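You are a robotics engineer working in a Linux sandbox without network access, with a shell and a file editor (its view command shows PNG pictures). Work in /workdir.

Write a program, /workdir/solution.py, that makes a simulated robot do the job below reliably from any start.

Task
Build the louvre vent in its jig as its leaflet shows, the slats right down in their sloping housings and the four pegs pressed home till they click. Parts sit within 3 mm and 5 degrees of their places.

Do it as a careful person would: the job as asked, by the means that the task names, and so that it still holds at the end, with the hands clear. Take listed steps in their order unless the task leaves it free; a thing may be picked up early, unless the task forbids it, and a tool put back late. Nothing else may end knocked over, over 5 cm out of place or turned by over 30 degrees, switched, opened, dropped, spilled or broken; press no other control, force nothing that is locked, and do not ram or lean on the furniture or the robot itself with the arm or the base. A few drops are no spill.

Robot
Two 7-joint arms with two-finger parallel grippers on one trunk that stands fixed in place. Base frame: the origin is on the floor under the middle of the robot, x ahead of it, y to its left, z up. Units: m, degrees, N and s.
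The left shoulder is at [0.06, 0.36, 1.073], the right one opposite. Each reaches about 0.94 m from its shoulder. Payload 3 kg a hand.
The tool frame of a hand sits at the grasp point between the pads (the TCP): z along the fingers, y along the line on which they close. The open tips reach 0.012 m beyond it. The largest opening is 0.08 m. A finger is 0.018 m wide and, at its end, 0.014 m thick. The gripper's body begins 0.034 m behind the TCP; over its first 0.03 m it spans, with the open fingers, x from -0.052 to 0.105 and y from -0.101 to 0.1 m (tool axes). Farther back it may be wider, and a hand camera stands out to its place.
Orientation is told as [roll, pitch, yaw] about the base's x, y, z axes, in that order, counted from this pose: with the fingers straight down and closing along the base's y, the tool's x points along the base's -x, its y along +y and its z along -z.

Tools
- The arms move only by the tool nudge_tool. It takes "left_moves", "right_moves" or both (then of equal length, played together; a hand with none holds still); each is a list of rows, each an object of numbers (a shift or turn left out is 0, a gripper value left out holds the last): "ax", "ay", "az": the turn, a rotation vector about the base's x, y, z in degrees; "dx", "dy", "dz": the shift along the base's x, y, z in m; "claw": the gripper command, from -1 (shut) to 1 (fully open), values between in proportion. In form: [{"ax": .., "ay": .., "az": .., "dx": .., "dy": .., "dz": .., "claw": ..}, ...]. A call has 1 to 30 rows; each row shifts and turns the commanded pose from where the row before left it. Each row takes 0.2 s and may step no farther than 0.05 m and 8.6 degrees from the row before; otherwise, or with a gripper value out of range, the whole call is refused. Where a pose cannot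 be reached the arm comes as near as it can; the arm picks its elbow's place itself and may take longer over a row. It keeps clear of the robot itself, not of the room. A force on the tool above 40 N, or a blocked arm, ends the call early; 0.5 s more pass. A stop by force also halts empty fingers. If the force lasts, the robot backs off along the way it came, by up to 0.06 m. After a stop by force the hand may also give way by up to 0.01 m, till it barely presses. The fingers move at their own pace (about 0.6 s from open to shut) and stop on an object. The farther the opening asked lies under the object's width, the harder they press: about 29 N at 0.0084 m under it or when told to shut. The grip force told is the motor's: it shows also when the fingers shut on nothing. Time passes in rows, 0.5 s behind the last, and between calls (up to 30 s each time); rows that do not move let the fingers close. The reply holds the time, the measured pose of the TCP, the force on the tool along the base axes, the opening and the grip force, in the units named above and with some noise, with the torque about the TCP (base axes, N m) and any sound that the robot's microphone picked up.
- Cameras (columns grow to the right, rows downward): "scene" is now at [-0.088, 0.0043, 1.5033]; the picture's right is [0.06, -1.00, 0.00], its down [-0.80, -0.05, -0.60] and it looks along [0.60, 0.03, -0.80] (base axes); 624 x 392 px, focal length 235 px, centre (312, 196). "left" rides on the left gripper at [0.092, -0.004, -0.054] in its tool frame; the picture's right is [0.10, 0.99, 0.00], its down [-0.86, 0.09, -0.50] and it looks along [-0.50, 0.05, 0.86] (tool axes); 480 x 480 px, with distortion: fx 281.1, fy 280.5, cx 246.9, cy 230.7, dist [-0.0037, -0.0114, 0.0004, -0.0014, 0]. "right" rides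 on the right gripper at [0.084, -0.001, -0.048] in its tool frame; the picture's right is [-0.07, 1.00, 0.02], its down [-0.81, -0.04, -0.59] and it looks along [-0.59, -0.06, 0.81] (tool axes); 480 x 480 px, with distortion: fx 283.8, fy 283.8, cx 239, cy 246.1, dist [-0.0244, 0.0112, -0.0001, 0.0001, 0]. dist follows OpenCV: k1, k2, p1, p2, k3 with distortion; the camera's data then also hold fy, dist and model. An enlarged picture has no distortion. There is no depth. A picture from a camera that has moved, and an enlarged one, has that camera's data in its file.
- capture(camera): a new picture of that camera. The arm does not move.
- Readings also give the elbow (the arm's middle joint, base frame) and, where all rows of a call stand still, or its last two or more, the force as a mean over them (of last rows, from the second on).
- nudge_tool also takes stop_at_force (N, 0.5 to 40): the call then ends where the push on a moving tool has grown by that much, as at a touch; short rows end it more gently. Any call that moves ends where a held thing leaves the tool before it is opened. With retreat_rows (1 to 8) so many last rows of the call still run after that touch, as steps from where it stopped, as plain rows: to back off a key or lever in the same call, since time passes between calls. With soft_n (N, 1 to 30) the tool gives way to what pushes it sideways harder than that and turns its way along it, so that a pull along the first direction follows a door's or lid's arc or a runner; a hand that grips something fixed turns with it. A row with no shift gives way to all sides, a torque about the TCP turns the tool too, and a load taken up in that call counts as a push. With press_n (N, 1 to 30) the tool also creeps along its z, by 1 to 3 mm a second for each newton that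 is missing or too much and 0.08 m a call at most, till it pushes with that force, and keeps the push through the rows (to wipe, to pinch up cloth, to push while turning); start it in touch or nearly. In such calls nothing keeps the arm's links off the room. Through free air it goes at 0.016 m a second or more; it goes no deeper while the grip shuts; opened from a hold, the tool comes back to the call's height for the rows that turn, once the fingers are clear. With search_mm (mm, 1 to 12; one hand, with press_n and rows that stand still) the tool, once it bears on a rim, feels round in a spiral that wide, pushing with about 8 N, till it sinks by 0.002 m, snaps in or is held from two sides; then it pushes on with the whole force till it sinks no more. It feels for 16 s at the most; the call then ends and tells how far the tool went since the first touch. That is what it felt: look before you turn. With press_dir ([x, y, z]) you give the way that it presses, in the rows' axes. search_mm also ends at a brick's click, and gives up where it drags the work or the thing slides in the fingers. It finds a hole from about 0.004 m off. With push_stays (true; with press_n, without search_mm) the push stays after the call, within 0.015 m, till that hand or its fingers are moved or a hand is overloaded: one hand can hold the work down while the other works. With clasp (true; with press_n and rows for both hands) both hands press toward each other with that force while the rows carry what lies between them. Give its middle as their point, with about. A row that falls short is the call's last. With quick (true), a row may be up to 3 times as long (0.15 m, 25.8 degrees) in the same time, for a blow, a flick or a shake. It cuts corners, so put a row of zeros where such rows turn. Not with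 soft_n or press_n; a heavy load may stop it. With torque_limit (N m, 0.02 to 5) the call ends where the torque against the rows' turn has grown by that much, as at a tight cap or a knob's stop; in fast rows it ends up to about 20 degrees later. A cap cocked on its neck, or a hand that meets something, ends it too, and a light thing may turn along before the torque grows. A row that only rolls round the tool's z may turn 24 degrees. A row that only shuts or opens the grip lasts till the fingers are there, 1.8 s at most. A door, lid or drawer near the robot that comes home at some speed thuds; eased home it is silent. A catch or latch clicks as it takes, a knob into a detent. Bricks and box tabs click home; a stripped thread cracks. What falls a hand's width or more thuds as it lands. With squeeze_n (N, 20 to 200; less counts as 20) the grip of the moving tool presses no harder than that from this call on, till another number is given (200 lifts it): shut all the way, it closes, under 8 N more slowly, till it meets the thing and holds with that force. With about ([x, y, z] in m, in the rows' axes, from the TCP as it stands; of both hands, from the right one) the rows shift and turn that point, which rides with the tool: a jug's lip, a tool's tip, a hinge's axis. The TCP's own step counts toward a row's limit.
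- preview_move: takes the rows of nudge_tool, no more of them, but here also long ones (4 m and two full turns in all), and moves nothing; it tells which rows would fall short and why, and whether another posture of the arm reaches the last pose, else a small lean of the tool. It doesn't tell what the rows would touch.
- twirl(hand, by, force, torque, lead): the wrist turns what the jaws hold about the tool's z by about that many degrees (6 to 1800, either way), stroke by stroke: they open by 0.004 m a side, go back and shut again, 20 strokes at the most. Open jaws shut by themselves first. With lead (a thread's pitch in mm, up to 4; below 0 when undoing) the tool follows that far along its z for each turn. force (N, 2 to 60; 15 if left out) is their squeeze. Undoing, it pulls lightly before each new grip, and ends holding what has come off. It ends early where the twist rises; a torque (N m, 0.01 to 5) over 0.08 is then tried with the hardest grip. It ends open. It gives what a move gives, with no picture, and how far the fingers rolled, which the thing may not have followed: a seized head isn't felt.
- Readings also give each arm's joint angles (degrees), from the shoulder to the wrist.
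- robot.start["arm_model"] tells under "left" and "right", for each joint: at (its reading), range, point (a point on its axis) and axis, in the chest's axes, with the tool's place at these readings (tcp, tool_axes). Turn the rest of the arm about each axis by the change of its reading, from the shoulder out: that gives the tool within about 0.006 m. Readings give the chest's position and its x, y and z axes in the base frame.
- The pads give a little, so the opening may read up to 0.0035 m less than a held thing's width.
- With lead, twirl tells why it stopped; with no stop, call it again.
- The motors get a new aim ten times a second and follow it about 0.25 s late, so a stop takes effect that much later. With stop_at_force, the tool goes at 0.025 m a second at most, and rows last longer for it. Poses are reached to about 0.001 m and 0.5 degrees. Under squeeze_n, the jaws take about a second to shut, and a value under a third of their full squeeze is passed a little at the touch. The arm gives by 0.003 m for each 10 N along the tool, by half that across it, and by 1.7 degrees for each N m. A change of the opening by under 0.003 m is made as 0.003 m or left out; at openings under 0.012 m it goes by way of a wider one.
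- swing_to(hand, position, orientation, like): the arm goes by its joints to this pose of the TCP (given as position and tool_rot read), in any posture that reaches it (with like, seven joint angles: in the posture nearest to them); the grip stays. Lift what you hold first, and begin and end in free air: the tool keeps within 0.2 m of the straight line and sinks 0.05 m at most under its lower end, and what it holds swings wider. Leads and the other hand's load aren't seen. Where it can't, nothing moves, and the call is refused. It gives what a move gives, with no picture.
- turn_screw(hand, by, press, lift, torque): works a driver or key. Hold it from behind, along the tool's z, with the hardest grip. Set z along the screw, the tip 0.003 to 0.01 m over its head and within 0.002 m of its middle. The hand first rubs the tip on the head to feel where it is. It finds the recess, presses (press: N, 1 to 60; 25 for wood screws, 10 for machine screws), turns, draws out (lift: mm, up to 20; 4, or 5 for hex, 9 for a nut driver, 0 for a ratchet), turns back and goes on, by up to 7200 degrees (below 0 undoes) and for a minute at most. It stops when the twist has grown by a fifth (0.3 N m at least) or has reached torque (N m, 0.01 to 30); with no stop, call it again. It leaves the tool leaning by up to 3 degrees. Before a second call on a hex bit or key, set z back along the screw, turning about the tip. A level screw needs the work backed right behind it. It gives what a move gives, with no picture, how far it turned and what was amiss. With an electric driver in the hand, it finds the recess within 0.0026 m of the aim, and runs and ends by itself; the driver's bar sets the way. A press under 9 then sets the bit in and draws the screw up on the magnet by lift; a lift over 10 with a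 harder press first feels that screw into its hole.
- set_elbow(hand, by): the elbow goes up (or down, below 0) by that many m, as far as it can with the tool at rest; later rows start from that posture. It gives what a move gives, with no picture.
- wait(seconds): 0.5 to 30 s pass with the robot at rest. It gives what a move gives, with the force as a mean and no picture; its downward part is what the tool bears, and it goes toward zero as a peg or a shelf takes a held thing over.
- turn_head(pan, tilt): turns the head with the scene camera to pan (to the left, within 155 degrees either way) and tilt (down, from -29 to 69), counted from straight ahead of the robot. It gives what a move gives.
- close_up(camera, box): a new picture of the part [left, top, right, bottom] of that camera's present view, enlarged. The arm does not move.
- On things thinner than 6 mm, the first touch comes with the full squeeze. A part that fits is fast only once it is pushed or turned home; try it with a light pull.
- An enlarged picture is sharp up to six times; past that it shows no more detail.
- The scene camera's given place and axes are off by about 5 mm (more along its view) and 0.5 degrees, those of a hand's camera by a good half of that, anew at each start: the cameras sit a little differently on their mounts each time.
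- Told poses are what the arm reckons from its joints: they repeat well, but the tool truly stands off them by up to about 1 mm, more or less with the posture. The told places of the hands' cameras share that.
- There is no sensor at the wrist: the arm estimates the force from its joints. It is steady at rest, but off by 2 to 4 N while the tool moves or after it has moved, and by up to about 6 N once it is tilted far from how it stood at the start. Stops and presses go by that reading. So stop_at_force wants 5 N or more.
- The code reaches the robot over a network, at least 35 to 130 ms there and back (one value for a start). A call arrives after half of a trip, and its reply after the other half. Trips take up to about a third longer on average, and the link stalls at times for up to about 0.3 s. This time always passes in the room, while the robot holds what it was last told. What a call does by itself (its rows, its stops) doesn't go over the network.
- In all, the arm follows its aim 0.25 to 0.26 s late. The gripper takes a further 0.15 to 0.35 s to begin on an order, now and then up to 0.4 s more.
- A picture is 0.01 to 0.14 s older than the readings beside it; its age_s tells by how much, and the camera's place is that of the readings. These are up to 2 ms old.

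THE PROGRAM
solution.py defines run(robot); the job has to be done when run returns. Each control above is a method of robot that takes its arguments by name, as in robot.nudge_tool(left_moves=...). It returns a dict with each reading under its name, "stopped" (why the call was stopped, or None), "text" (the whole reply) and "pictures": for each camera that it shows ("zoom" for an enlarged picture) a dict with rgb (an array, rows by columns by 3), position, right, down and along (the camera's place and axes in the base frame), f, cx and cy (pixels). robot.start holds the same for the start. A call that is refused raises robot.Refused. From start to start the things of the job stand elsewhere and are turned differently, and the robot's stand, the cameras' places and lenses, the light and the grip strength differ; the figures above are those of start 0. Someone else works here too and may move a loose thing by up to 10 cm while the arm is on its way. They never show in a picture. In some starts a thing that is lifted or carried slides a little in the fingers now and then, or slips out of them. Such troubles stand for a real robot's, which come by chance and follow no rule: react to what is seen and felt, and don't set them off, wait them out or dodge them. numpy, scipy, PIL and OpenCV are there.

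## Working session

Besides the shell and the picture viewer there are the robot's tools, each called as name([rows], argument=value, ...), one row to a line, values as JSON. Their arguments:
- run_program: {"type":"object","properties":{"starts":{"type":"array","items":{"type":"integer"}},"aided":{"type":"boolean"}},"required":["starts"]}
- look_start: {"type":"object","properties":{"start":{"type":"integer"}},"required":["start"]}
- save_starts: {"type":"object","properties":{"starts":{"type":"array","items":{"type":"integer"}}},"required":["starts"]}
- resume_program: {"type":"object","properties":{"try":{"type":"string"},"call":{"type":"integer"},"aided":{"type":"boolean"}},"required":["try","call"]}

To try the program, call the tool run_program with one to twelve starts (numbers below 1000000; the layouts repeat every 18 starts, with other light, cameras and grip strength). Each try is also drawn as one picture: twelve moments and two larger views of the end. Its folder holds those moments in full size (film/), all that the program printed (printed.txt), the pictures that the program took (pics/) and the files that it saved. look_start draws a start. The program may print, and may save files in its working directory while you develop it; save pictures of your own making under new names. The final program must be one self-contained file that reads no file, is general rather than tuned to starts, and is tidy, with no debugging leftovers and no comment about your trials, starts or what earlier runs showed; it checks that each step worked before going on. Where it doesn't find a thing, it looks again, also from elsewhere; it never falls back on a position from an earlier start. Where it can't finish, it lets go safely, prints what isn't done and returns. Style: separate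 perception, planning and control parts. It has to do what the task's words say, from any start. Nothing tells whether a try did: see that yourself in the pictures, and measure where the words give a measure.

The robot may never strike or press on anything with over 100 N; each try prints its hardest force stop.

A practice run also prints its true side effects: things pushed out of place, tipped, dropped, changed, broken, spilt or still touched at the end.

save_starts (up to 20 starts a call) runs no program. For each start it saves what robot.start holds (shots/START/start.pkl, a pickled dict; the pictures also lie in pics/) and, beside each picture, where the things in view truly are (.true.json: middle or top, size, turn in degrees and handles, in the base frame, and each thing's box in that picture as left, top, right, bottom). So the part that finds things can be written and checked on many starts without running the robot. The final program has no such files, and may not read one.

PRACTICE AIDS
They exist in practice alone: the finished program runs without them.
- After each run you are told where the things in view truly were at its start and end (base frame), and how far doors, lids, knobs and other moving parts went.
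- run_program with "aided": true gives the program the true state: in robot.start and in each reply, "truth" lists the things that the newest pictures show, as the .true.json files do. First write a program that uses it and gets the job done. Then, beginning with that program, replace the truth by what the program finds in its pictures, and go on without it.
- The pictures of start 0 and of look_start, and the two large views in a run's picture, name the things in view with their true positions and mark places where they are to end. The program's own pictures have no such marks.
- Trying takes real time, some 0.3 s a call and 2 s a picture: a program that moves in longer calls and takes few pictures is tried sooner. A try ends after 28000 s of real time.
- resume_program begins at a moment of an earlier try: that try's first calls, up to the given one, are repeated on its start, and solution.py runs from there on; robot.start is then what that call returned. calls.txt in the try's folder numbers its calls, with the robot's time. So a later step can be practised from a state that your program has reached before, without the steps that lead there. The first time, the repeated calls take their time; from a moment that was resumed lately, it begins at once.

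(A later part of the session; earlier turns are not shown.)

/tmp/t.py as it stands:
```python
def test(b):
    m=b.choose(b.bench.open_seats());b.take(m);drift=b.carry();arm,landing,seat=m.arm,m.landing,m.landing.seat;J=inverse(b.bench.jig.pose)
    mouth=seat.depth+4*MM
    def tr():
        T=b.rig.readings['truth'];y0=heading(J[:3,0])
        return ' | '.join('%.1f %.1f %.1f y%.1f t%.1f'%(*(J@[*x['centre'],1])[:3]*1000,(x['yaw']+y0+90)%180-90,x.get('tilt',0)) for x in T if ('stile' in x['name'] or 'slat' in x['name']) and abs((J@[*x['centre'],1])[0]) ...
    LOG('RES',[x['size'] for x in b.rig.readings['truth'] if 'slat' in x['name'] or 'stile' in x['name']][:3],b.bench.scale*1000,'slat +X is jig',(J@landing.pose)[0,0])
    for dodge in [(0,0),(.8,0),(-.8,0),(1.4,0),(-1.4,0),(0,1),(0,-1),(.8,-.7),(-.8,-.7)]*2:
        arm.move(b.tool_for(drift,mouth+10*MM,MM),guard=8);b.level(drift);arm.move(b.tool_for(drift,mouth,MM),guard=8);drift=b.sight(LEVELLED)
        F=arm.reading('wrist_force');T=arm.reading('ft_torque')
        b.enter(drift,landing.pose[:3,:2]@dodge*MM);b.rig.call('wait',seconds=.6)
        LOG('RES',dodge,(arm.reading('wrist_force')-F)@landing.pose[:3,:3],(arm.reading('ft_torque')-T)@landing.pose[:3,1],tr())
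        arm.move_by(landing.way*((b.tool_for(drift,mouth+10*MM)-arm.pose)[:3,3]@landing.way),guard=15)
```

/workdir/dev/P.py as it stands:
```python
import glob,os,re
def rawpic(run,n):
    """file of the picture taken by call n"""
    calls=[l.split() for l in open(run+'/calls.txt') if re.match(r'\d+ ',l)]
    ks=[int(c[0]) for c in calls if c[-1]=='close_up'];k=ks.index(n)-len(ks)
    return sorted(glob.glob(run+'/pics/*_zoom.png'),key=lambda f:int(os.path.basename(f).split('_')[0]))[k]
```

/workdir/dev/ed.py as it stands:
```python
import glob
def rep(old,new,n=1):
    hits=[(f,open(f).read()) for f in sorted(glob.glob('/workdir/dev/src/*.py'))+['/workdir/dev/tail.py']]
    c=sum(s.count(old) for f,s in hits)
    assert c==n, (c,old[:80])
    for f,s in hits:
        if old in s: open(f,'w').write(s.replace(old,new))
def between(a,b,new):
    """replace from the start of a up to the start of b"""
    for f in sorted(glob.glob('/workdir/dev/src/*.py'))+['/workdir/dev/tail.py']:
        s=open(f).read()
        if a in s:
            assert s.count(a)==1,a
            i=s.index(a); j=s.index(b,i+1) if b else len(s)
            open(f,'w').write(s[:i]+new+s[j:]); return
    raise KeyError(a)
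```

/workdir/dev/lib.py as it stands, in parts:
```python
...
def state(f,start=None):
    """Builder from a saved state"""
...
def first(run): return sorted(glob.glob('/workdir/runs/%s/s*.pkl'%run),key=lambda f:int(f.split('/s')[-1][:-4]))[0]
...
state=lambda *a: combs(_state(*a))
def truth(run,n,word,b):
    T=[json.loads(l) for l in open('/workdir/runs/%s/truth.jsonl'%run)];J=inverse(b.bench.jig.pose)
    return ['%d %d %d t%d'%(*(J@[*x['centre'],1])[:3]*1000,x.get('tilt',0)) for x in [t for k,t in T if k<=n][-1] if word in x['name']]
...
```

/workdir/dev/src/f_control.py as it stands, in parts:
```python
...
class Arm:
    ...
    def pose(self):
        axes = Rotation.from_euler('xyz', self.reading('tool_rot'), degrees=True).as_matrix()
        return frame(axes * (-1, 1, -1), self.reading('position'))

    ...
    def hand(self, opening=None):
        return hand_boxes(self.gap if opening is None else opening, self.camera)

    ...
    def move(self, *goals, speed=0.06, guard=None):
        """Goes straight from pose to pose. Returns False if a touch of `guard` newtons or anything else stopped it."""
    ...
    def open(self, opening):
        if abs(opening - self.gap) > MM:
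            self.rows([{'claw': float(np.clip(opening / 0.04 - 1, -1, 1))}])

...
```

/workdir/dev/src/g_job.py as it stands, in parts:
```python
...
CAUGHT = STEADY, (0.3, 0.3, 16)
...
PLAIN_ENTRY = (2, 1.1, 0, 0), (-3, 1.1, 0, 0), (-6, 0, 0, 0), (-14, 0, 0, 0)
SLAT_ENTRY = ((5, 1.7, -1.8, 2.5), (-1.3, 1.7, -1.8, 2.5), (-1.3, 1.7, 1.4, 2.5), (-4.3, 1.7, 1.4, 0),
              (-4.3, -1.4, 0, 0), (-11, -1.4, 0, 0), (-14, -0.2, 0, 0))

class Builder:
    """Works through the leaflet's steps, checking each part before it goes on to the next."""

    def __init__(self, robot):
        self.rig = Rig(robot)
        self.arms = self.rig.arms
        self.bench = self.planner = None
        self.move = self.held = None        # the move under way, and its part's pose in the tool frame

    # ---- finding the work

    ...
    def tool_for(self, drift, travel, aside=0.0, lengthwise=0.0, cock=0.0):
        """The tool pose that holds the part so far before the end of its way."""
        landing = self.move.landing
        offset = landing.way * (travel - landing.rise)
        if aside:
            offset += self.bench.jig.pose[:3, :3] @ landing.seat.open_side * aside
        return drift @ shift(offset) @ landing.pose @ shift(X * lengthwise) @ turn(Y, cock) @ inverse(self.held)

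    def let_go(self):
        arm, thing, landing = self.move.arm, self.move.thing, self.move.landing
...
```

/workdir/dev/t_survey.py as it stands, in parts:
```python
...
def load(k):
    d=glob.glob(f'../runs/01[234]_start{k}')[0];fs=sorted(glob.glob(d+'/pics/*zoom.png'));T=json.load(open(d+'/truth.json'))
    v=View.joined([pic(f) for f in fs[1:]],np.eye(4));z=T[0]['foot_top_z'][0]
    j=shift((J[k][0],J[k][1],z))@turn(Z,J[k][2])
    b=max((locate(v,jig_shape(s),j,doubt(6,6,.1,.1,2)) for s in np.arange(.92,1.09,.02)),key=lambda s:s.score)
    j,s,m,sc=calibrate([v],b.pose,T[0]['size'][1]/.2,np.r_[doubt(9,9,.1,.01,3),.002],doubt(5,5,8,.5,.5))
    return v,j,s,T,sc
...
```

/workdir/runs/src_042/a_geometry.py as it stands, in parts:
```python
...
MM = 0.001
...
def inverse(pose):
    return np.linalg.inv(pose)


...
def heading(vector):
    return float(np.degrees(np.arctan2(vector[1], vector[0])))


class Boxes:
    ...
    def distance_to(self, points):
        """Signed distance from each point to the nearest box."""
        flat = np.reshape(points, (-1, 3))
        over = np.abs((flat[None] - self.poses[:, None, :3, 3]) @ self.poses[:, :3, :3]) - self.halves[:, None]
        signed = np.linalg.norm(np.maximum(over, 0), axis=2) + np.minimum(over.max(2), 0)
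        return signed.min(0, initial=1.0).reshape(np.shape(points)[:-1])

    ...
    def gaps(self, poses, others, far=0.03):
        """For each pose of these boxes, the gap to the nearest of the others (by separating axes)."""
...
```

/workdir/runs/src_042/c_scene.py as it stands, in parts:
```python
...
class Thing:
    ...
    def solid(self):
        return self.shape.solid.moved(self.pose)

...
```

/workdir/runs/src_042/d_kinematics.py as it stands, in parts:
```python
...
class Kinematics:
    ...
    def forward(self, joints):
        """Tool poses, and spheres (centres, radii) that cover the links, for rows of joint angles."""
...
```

```bash
cd /workdir/dev && cat > /tmp/e.py <<'E'
import re,ast
rows=[]
for d in sorted(glob.glob('/workdir/runs/0[34][8904]_start*')+glob.glob('/workdir/runs/046*')+glob.glob('/workdir/runs/029*')):
    L=[l for l in open(d+'/log.txt') if 'nudge_tool' not in l and 'POST' not in l]+['']*4
    if not any(' level ' in l for l in L): continue
    T=[json.loads(l) for l in open(d+'/truth.jsonl')];s=pickle.load(open(first(os.path.basename(d)),'rb'));J=inverse(s['jig']);y0=heading(J[:3,0]);o=[]
    def at(n):
        t=[x for k,x in T if k<=n][-1];P=lambda x:(J@[*x['centre'],1])[:3]*1000
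        st=sorted([x for x in t if 'stile' in x['name']],key=lambda x:P(x)[0]);sl=max((x for x in t if 'slat' in x['name']),key=lambda x:x['centre'][2])
        tool=J@min(map(np.array,t[-1]['poses']),key=lambda p:p[2,3])
        return P(sl)[0],np.mean([P(x)[0] for x in st]),(sl['yaw']+y0+90)%180-90,[x.get('tilt',0) for x in st],np.sign(tool[0,0])
    for i,l in enumerate(L):
        if ' level ' in l and 'sight' in L[i+1]:
            n=int(L[i+1].split()[0][1:]);a=[ast.literal_eval(x) for x in re.findall(r'\[[^\]]*\]',L[i+1])];tw=np.sign(a[-2][1])
            try: x,c,yaw,_,cam=at(n);_,_,yaw2,tl,_=at(n+3)
            except ValueError: continue
            e=(x-a[-2][0]*tw-c)*cam;rows.append(e)
            o.append('%.1f%s'%(e,'' if abs(yaw2)<1.8 else '(CAUGHT %s %s %s)'%('near' if np.sign(-yaw2)==cam else 'far','first' if np.sign(-yaw2)==tw else 'second',tl)))
    print(d[14:],' '.join(o))
r=np.array(rows);r=r[abs(r)<5];print(r.mean(),r.std())
E
./R < /tmp/e.py
```

```text
029_start10 -0.1 0.0 -0.7 -0.1
029_start11 0.5 0.5 0.2 1.4
029_start12 -0.3 -0.0 -0.7
029_start14 0.2(CAUGHT near first [4, 0]) 0.9(CAUGHT near first [6, 0]) 0.1 -0.3 1.1(CAUGHT near second [0, 5]) 0.2(CAUGHT near second [0, 0]) 0.2(CAUGHT near second [0, 2])
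029_start5 -0.4 0.5 0.8 -0.3
029_start7 -0.5 -0.3 0.8 0.3(CAUGHT near first [7, 0]) 1.2 1.6(CAUGHT near second [7, 0]) 1.5
038_start14 0.3 0.4 -1.0 -0.1
039_start14 0.5
040_start14 -7.0(CAUGHT far first [0, 4]) 0.2 -6.7(CAUGHT far first [0, 4]) 0.5 0.3
044_start12 0.2 0.0 0.8 1.4(CAUGHT near first [0, 0]) 1.0
044_start13 1.0(CAUGHT near first [3, 0])
044_start14 0.8 0.2 -0.1 0.1
044_start15 0.7 0.3 1.0 -0.7
044_start16 0.7 0.8(CAUGHT near first [0, 2]) 0.7 -0.2 -0.5
044_start17 0.6 -0.9 -0.4 1.2
044_start5 -0.5 0.5 -0.1 1.8
044_start6 0.1 -0.1 -0.1 0.3(CAUGHT near first [0, 2]) 0.0
046_start13 0.7 0.1(CAUGHT near first [3, 0]) 1.8(CAUGHT near first [5, 0]) 1.5(CAUGHT near first [1, 0]) 2.2(CAUGHT near first [7, 0]) 9.4(CAUGHT near second [1, 0])
0.35520403397338535 0.675535317454128
```

```bash
cd /workdir/dev && python3 - <<'E'
from ed import *
rep("""            offset += self.bench.jig.pose[:3, :3] @ landing.seat.open_side * aside
""","""            offset += self.bench.jig.pose[:3, :3] @ landing.seat.open_side * aside
        if self.move.thing.shape.name == 'slat':
            lengthwise -= np.sign(self.held[0, 0]) * SLAT_ROUNDING
""")
between("SLAT_ENTRY = (","\n\nclass Builder","""SLAT_ENTRY = ((5, 1.7, -1.8, 2.5), (-1.3, 1.7, -1.8, 2.5), (-1.3, 1.7, 1.2, 2.5), (-4.3, 1.7, 1.2, 0),
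              (-4.3, -1.2, 0, 0), (-11, -1.2, 0, 0), (-14, -0.2, 0, 0))
SLAT_ROUNDING = 0.7 * MM    # its rounded edges make a slat's nearer end look shorter than it is
""")
s=open('/tmp/t.py').read().replace("[(0,0),(.8,0),(-.8,0),(1.4,0),(-1.4,0),(0,1),(0,-1),(.8,-.7),(-.8,-.7)]*2","[(0,0)]*5+[(0,.7),(0,-.7)]*2+[(-.8,0)]*3+[(.8,0)]*3+[(0,0)]*2")
open('/tmp/t.py','w').write(s)
E
./RS 044_start13 123 /tmp/t.py
```

```text
2563 ../solution.py
call 123
```

resume_program(try="044_start13", call=123, aided=true)

```text
start 13: the program ran to its end; ended at 485 s after 201 calls; force stops 0; side effects: louvre slat1 is still touched; picture: runs/047_start13/film.png
truly, at the start (base frame, m): left stile middle [0.394, 0.278, 0.736], turned -11.0 degrees; lapped rail middle [0.462, 0.01, 0.736], turned -29.0 degrees; right stile middle [0.46, 0.165, 0.736], turned -32.0 degrees; lapped rail middle [0.644, -0.031, 0.736], turned -9.0 degrees; cedar slat middle [0.827, 0.1, 0.74], turned -7.0 degrees; cedar slat middle [0.827, 0.131, 0.74], turned -7.0 degrees; cedar slat middle [0.837, 0.19, 0.74], turned -7.0 degrees; cedar slat middle [0.846, 0.218, 0.74], turned -6.0 degrees; oak peg middle [0.645, 0.006, 0.721], turned -11.0 degrees; oak peg middle [0.703, 0.01, 0.721], turned -96.0 degrees; oak peg middle [0.847, -0.033, 0.721], turned 14.0 degrees; oak peg middle [0.8, -0.001, 0.721], turned 14.0 degrees; louvre vent leaflet middle [0.643, 0.381, 0.841], turned -7.0 degrees; manifold leaflet middle [0.669, 0.602, 0.841], turned 173.0 degrees
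truly, at the end (base frame, m): left stile middle [0.546, 0.172, 0.749], turned -7.0 degrees; lapped rail middle [0.462, 0.01, 0.736], turned -29.0 degrees; right stile middle [0.691, 0.155, 0.749], turned -7.0 degrees; lapped rail middle [0.644, -0.031, 0.736], turned -9.0 degrees; cedar slat middle [0.827, 0.1, 0.74], turned -7.0 degrees; cedar slat middle [0.619, 0.177, 0.799], turned -7.0 degrees; cedar slat middle [0.837, 0.19, 0.74], turned -7.0 degrees; cedar slat middle [0.846, 0.218, 0.74], turned -6.0 degrees; oak peg middle [0.645, 0.006, 0.721], turned -11.0 degrees; oak peg middle [0.703, 0.01, 0.721], turned -96.0 degrees; oak peg middle [0.847, -0.033, 0.721], turned 14.0 degrees; oak peg middle [0.8, -0.001, 0.721], turned 14.0 degrees; louvre vent leaflet middle [0.643, 0.381, 0.841], turned -7.0 degrees; brass thumbturn middle [0.982, 0.203, 0.735], turned 6.0 degrees; brass bathroom bolt middle [0.95, -0.006, 0.737], turned -7.0 degrees; brass lever middle [1.049, 0.149, 0.746], turned -7.0 degrees
left 10
```

```bash
cd /workdir/dev && W=200 ./L 13 RES | sed 's/ 33.9 y-0.3//g'
```

```text
/workdir/runs/047_start13
RES [[0.023 0.212 0.042] [0.023 0.212 0.042] [0.146 0.008 0.039]] 1055.09 slat +X is jig -1
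RES (0 0) [0.27 -0.21 0.61] -0.16 -72.9 1 t0 | 73.1 1.2 t0 | 0.9 31.9 61.9 y0.7 t40
RES (0 0) [-0.09 0.87 0.2] 0.03 -72.9 1 t0 | 74 1.3 t0 | 0.8 32.9 61.9 y0.7 t40
RES (0 0) [1.31 -1.49 0.45] 0.14 -72.9 1 t0 | 74 1.3 t0 | 0.9 31.9 62.9 y0.7 t41
RES (0 0) [0.22 -2.1 0.98] 0.03 -72.8 0 t0 | 74 1.3 t0 | 0.9 31.9 62.9 y0.7 t41
RES (0 0) [0.02 1.48 0.59] -0.04 -72.9 1 t0 | 74 1.3 t0 | -0.2 32.8 62.9 y0.7 t41
RES (0 0.7) [-0.68 -0.45 -1.16] -0.09 -72.8 0 t0 | 74 1.3 t0 | 0 31.8 61.9 y0.7 t40
RES (0 -0.7) [0.74 -1.24 -0.26] 0.11 -72.9 1 t0 | 74 1.3 t0 | 0.9 31.9 62.9 y0.7 t41
RES (0 0.7) [0.21 -0.32 0.26] -0.03 -72.9 1 t0 | 74 1.3 t0 | 0 31.8 61.9 y0.7 t40
RES (0 -0.7) [0.63 -0.98 -0.43] 0.01 -72.9 1 t0 | 74 1.3 t0 | 0.9 31.9 62.9 y0.7 t40
RES (-0.8 0) [0.61 0.04 -0.1] -0.09 -72.9 1 t0 | 74 1.3 t0 | 0.8 32.9 62.9 y-0.3 t40
RES (-0.8 0) [-0.45 -0.99 0.47] -0.33 -72.9 1 t0 | 74 1.3 t0 | 0.8 32.9 61.9 y-0.3 t41
RES (-0.8 0) [0.9 0.44 0.89] 0.07 -72.9 1 t0 | 74 1.3 t0 | 0.8 32.9 62.9 y-0.3 t41
RES (0.8 0) [-0.77 0.42 -0.95] -0.12 -72.9 1 t0 | 73.1 1.2 t0 | 0.9 31.9 62.9 y-0.3 t41
RES (0.8 0) [0.6 -0.01 0.12] 0.11 -72.9 1 t0 | 74 1.3 t0 | 0.9 31.9 62.9 y-0.3 t40
RES (0.8 0) [-0.56 -0.31 1.05] 0.08 -71.9 1.2 t0 | 74 1.3 t0 | 0.9 31.9 62.9 y0.7 t40
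RES (0 0) [0.93 1.46 -2.04] 0.17 -71.9 1.2 t0 | 74 1.3 t0 | 0.8 32.9 62.9 y0.7 t41
RES (0 0) [-0.26 0.36 0.3] 0.04 -71.9 1.2 t0 | 74 1.3 t0 | 0.8 32.9 61.9 y-0.3 t40
```

```bash
cd /workdir/dev && W=150 ./L 17 | grep -v "F changed" | sed -n '/-> back right peg/,/-> back left peg/p' | grep -v -E "take_in|sight" | head -42; W=220 ./L 14 | grep -B7 -A3 HARD
```

```text
#449 PLAN 3s left peg [-0.02 -0.17] -> back right peg cost 3.48 grip [-9 0 20] w13 s0 tilts [42 43] rise 18
 #459 take 0.87 [0 0.2 -0.6 0.4 0 0] gap 12.6
 #477 inspect back right peg [59 81] out 17.52 [0.8 0.3 17.5 0.9 1.3 0]
  pressed 5.33 [-1.5 2.2 13.2] 0
   #482 ['heard: snap']
  pressed 2.93 [-6.3 3.2 29.4] 1
 #486 inspect back right peg [55 88] out 1.52 [0.5 0.5 1.5 -0.6 0.4 0]
back right peg felt 2.9 seen 1.5
#486 SETBACK the back right peg still stands 2.9 mm proud
 #497 inspect back right peg [54 88] out 1.46 [0.5 0.4 1.5 -0.5 0.8 0]
  pressed 2.81 [-4.9 3.2 18.9] 0
  pressed 2.71 [-7.9 4.7 30.2] 0
  pressed 2.71 [-7.4 3.2 30.1] 0
  pressed 2.71 [-7.4 3.3 30.2] 0
 #508 inspect back right peg [54 88] out 1.14 [0.5 0.3 1.1 -0.3 0.9 0]
back right peg felt 2.7 seen 1.1
#508 SETBACK the back right peg still stands 2.7 mm proud
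 #519 inspect back right peg [47 87] out 1.05 [0.4 0.1 1.1 -0.6 0.4 0]
  pressed 1.63 [-3.5 1.4 17.7] 0
  pressed 1.53 [-7.8 3 30.8] 0
  pressed 1.53 [-7.6 3.1 30.8] 0
  pressed 1.63 [-7 2.8 29.1] 0
 #530 inspect back right peg [55 85] out 0.82 [0.7 0 0.8 0.2 1.1 0]
back right peg felt 1.6 seen 0.8
#530 SETBACK the back right peg still stands 1.6 mm proud
 #541 inspect back right peg [56 85] out 1.26 [0.5 0.2 1.3 -0.4 0.8 0]
  pressed 2.6 [-2.9 3.7 17.2] 0
  pressed 2.5 [-8 3.7 30.9] 0
  pressed 2.5 [-8.1 3.7 30.9] 0
  pressed 2.5 [-8.1 3.7 30.9] 0
 #552 inspect back right peg [54 88] out 1.08 [0.7 0.1 1.1 0 0.6 0]
back right peg felt 2.5 seen 1.1
#552 SETBACK the back right peg still stands 2.5 mm proud
 #563 inspect back right peg [58 88] out 1.35 [0.6 0.2 1.4 -0.5 0.6 0]
  pressed 2.64 [-2.3 2.9 16.1] 0
  pressed 2.64 [-7.3 4.9 31] 0
  pressed 2.64 [-7.7 3.4 31.1] 0
  pressed 2.54 [-7.6 3.5 31.1] 0
 #574 inspect back right peg [54 88] out 0.41 [0.9 -0.3 0.4 0.6 1.2 0]
back right peg felt 2.5 seen 0.4
#574 SETBACK the back right peg still stands 2.5 mm proud
 #585 inspect back right peg [57 87] out 1.12 [0.5 0.1 1.1 -0.2 0.9 0]
#49 take_in 15s missing {'peg': 1}
#49 PLAN 1s right left stile [-0.28 0.05] -> left stile cost 0.59 grip [0 0 12] w22 s0 tilts [0 0] rise 0
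 #58 take 0.88 [0.7 0.4 -0.2 0 0.1 -0.1] gap 22
 #61 sight [87 87 87] [94] drift [0.3 0.5 0.5] at [0.2 -0.2 48.9 0.2 0.1 0.1] F [-1 -2 -2]
 #65 sight [88 89 89] [94] drift [0.2 0.4 0.3] at [-0.2 0 14.6 0.2 0.2 0.1] F [-1 -2 0]
 #69 sight [91 91] [89] drift [0 0.5 0.4] at [0.2 0.2 0.1 -0.2 -0.3 0.1] F [-1 -1 2]
 #76 inspect left stile [85 86] out 0.16 [0.2 0.5 0.1 0 -0.2 -0.3]
   #79 HARD stopped in row 4 (right hand): the force on the tool passed its limit at 40 N (the readings are from after the stop); the commanded pose is now the measured one
 #84 inspect left stile [84 85] out 0.2 [0.2 0.4 0.1 0 -0.3 -0.3]
left stile felt 0.8 seen 0.2
#84 PLAN 0s left right stile [-0.13 -0.02] -> right stile cost 1.03 grip [0 12 14] w22 s0 tilts [12 12] rise 0
```

```bash
cd /workdir/dev && ./T 044_start17 "vent leaflet" 0 800; ./T 044_start17 peg 470 620;  W=150 ./L 17 calibrate; cat > /tmp/e.py <<'E'
def tools(run,n0,n1,i):
    T=[json.loads(l) for l in open('/workdir/runs/%s/truth.jsonl'%run)];J=inverse(pickle.load(open(first(run),'rb'))['jig'])
    for n,t in T:
        if n0<=n<=n1: print(n,((J@t[-1]['poses'][i])[:3,3]*1000).round(1),(J@t[-1]['poses'][i])[:3,2].round(2),round(t[-1]['gaps'][i]*1000,1),np.round(t[-1]['joints'][i]).astype(int))
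E
cat /tmp/e.py >> lib.py; echo "tools('044_start14',74,81,1);tools('044_start17',476,483,0);r='044_start17';sheet([V(r,n) for n in (477,486,574)],3)" | ./R; W=170 ./L 17 | grep -v "F changed" | sed -n '/#449/,/#477/p'
```

```text
#4 leaflet 0 218 136 y0 t0; #310 leaflet 0 219 136 y0 t0; #358 leaflet 0 220 136 y0 t0; #362 leaflet 0 222 136 y0 t0; #371 leaflet 0 223 136 y0 t0; #375 leaflet 0 224 136 y0 t0
#471 peg 69 88 58 y-42 t0; #480 peg 69 88 55 y-42 t0; #481 peg 69 88 43 y-42 t2; #482 peg 70 88 41 y-43 t1; #483 peg 69 88 41 y-42 t0; #501 peg 69 88 41 y-43 t1; #505 peg 69 88 41 y-43 t0; #522 peg 68 88 41 y-42 t0; #523 peg 69 88 41 y-42 t1; #547 peg 70 87 41 y-43 t1; #567 peg 69 87 41 y-42 t1; #568 peg 70 87 41 y-43 t2; #571 peg 68 87 41 y-42 t0; #589 peg 69 87 41 y-43 t1; #593 peg 69 87 41 y-43 t0; #615 peg 69 87 41 y-42 t0
/workdir/runs/044_start17
calibrate 6 [595.5 137.1 728.9 0 0 -10] 0.99 mount [-2.2 0 3 -0.3 -0.3 -0.1] 0.74
calibrate 6 [596 136.8 729.5 0 0 -9.9] 0.99 mount [-0.2 -1.1 -3.3 -0.2 0 -0.2] 0.81
calibrate 1 [595.5 137.1 728.9 0 0 -10] 0.99 mount [-0.5 2.6 -8.5 0 0.1 -0.4] 0.76
74 [-69.4  -0.3 109. ] [ 0.  0. -1.] 79.9 [ 38  40   8 100  -8  41  54]
75 [-69.4  -0.3 109. ] [ 0.  0. -1.] 79.9 [ 38  40   8 100  -8  41  54]
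76 [-69.4  -0.3 109. ] [ 0.  0. -1.] 79.9 [ 38  40   8 100  -8  41  54]
77 [-69.4  -0.3 109. ] [ 0.  0. -1.] 0.0 [ 38  40   8 100  -8  41  54]
78 [-69.5   0.3  70.2] [ 0.  0. -1.] 0.0 [39 44  7 99 -9 38 54]
79 [-69.4   1.1  65.2] [-0.  0. -1.] 10.1 [39 45  7 98 -9 37 54]
80 [-68.7   2.   65.4] [ 0.  0. -1.] 0.4 [39 45  7 98 -9 37 54]
81 [-70.4  -0.8 102.2] [ 0.  0. -1.] 0.0 [ 39  40   8 100  -8  40  54]
476 [ 68.   88.1 122.4] [-0.  0. -1.] 80.0 [ 12  32   2 108  -2  40 -40]
477 [ 68.   88.1 122.4] [-0.  0. -1.] 80.0 [ 12  32   2 108  -2  40 -40]
478 [ 68.   88.1 122.4] [-0.  0. -1.] 0.0 [ 12  32   2 108  -2  40 -40]
479 [70.3 87.5 97.6] [ 0. -0. -1.] 0.0 [ 11  35   2 107  -2  38 -41]
480 [69.5 86.8 92. ] [ 0. -0. -1.] 0.0 [ 11  35   2 107  -2  37 -40]
481 [70.9 87.  80.3] [ 0.01 -0.   -1.  ] 0.0 [ 11  37   2 107  -2  36 -40]
482 [71.5 87.2 77.9] [ 0.01 -0.   -1.  ] 0.0 [ 11  37   2 107  -2  36 -40]
483 [ 66.3  87.6 104.3] [-0.01 -0.01 -1.  ] 0.0 [ 11  34   3 108  -2  39 -41]
#449 PLAN 3s left peg [-0.02 -0.17] -> back right peg cost 3.48 grip [-9 0 20] w13 s0 tilts [42 43] rise 18
 #459 take 0.87 [0 0.2 -0.6 0.4 0 0] gap 12.6
 #462 sight [84 86 85] [60] drift [0.7 0.7 -0.9] at [-0.5 1.5 43.6 -0.4 0.5 0.2] F [1 1 -2]
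 #466 sight [91 92 92] [64] drift [0.4 0.8 -1] at [-0.8 0.3 22.5 -0.2 0.1 0.1] F [0 2 -2]
 #470 sight [84 82] [65] drift [0.4 0.7 -0.7] at [0.3 -0.3 4.5 0.3 -0.2 0.4] F [1 2 3]
 #477 inspect back right peg [59 81] out 17.52 [0.8 0.3 17.5 0.9 1.3 0]
```

View /workdir/pics/a.png

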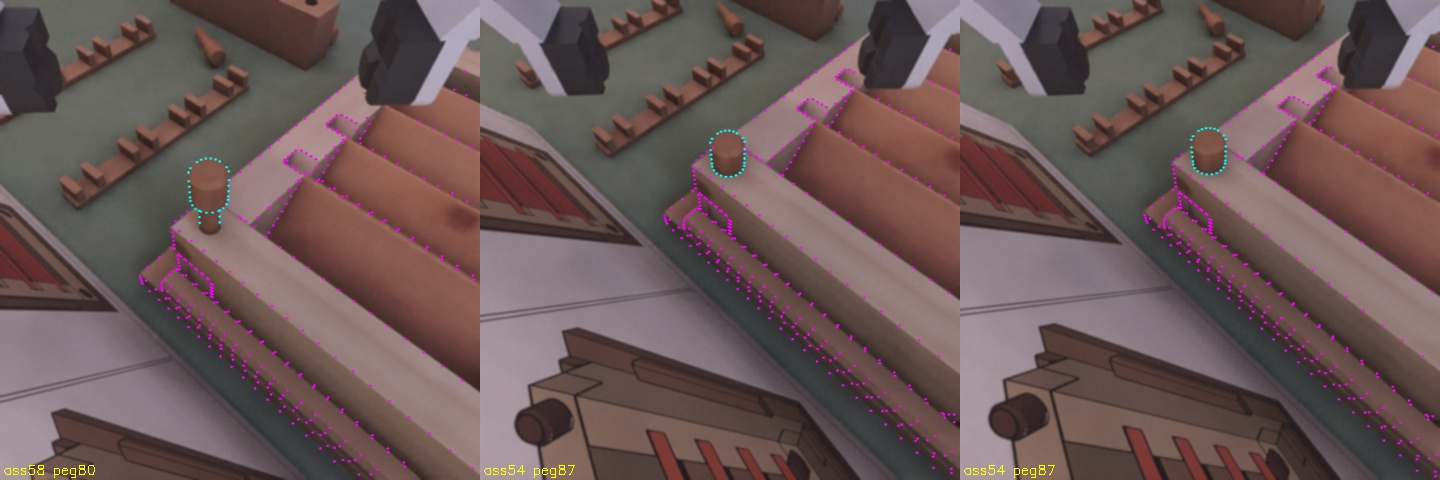

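```bash
cd /workdir/dev && W=170 ./L 17 "PLAN|POST" | sed -n '/#2[6-9]/,/#4/p'; W=200 ./L 6 | grep -B3 -A2 HARD;  W=170 ./L 6 "SETB|take "| grep -B1 SETB; cat > /tmp/e.py <<'E'
r='044_start17';b=state(first(r));B=b.bench;H=inverse(B.jig.pose);print((H@B.leaflet.pose)[:3,3],B.leaflet.shape.half)
T=[json.loads(l) for l in open('/workdir/runs/%s/truth.jsonl'%r)]
for n,t in T:
    if n in (308,309,310,356,357,358,361,362,370,371,374,375):
        i=int(np.argmin([p[2][3] for p in t[-1]['poses']]));a=b.arms[i];_,c,rad=a.kinematics.forward(np.array(t[-1]['joints'][i]));g=(B.leaflet.solid.distance_to(c)-rad)[0]
        h=a.hand(t[-1]['gaps'][i]);hg=[h[[k]].gaps(np.array(t[-1]['poses'][i]),B.leaflet.solid)[0] for k in range(len(h.poses))]
        print(n,a.side,g.argmin(),round(g.min()*1000),'hand',np.argmin(hg),round(min(hg)*1000),((H@t[-1]['poses'][i])[:3,3]*1000).round(),(H@t[-1]['poses'][i])[:3,0].round(2),np.round(t[-1]['joints'][i]).astype(int))
E
./R < /tmp/e.py
```

```text
 #147 sight [91 92] [82] drift [-0.3 -0.1 -0.1] at [0.9 0.1 21.6 -0.3 0.1 0.1] F [2 -2 0]
 #156 inspect slat 4 [74 89] out 0.75 [0.1 -0.3 -0.4 0.6 0.2 -0.1]
   #161 nudge_tool row 1 (left hand): F passed its limit at 40 N (the readings []
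   #161 HARD stopped in row 1 (left hand): the force on the tool passed its limit at 40 N (the readings are from after the stop); the commanded pose is now the measured one
#161 SETBACK the hand did not come away from the slat 4
#169 take_in 0s missing {}
 #132 take 0.74 [-0.7 0.3 0 0 -0.3 0] gap 7.5
#161 SETBACK the hand did not come away from the slat 4
--
 #275 take 0.8 [0.5 -0.6 -0.3 0.2 -0.3 -0.1] gap 0
#275 SETBACK the slat did not come up freely
--
 #314 take 0.94 [-0.2 0.7 -0.2 0 0 0] gap 7.5
#358 SETBACK the slat 1 still stands 3.7 mm proud
 #387 take 0.93 [0.1 -0.2 0.3 0 0 0] gap 0
#387 SETBACK the rail did not come up freely
--
 #563 take 0.94 [0.2 0 0.2 -1.2 -0.2 0.1] gap 0
#563 SETBACK the peg did not come up freely
--
 #705 take 0.24 [0 0 0 0 0 0] gap 79.8
#705 SETBACK the peg is not where it was seen
[0.009 0.129 0.   ] [0.209 0.01  0.16 ]
308 left 5 134 hand 0 30 [182.  93. 102.] [-1. -0. -0.] [ 17  54  -2  71 -13  57  13]
309 left 5 115 hand 4 16 [183.  93.  65.] [-1.    0.   -0.01] [ 17  58  -3  70 -13  54  14]
310 left 5 105 hand 4 7 [183.  92.  44.] [-1.    0.   -0.01] [ 17  60  -3  69 -13  52  14]
356 left 5 113 hand 4 21 [  0.  87. 104.] [1. 0. 0.] [   7   25    7  123   -8   32 -170]
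357 left 5 103 hand 4 11 [-1. 89. 87.] [ 1.   -0.   -0.01] [   7   27    7  123   -9   31 -170]
358 left 5 97 hand 4 6 [-1. 90. 78.] [ 1. -0.  0.] [   7   29    6  123   -9   29 -169]
361 left 5 97 hand 4 5 [-0. 90. 76.] [ 1.   -0.   -0.01] [   7   29    6  122  -10   30 -169]
362 left 5 95 hand 4 3 [ 1. 91. 74.] [ 1. -0.  0.] [   7   29    6  122  -10   29 -169]
370 left 5 97 hand 4 4 [-0. 90. 76.] [ 1. -0. -0.] [   7   29    7  123  -10   29 -169]
371 left 5 94 hand 4 2 [-0. 90. 70.] [ 1.   -0.   -0.01] [   7   30    6  122  -10   29 -168]
374 left 5 95 hand 4 2 [-0. 90. 70.] [ 1.   -0.   -0.01] [   7   30    6  122  -10   29 -168]
375 left 5 94 hand 4 2 [ 0. 90. 70.] [ 1. -0. -0.] [   7   30    7  122  -10   29 -169]
```

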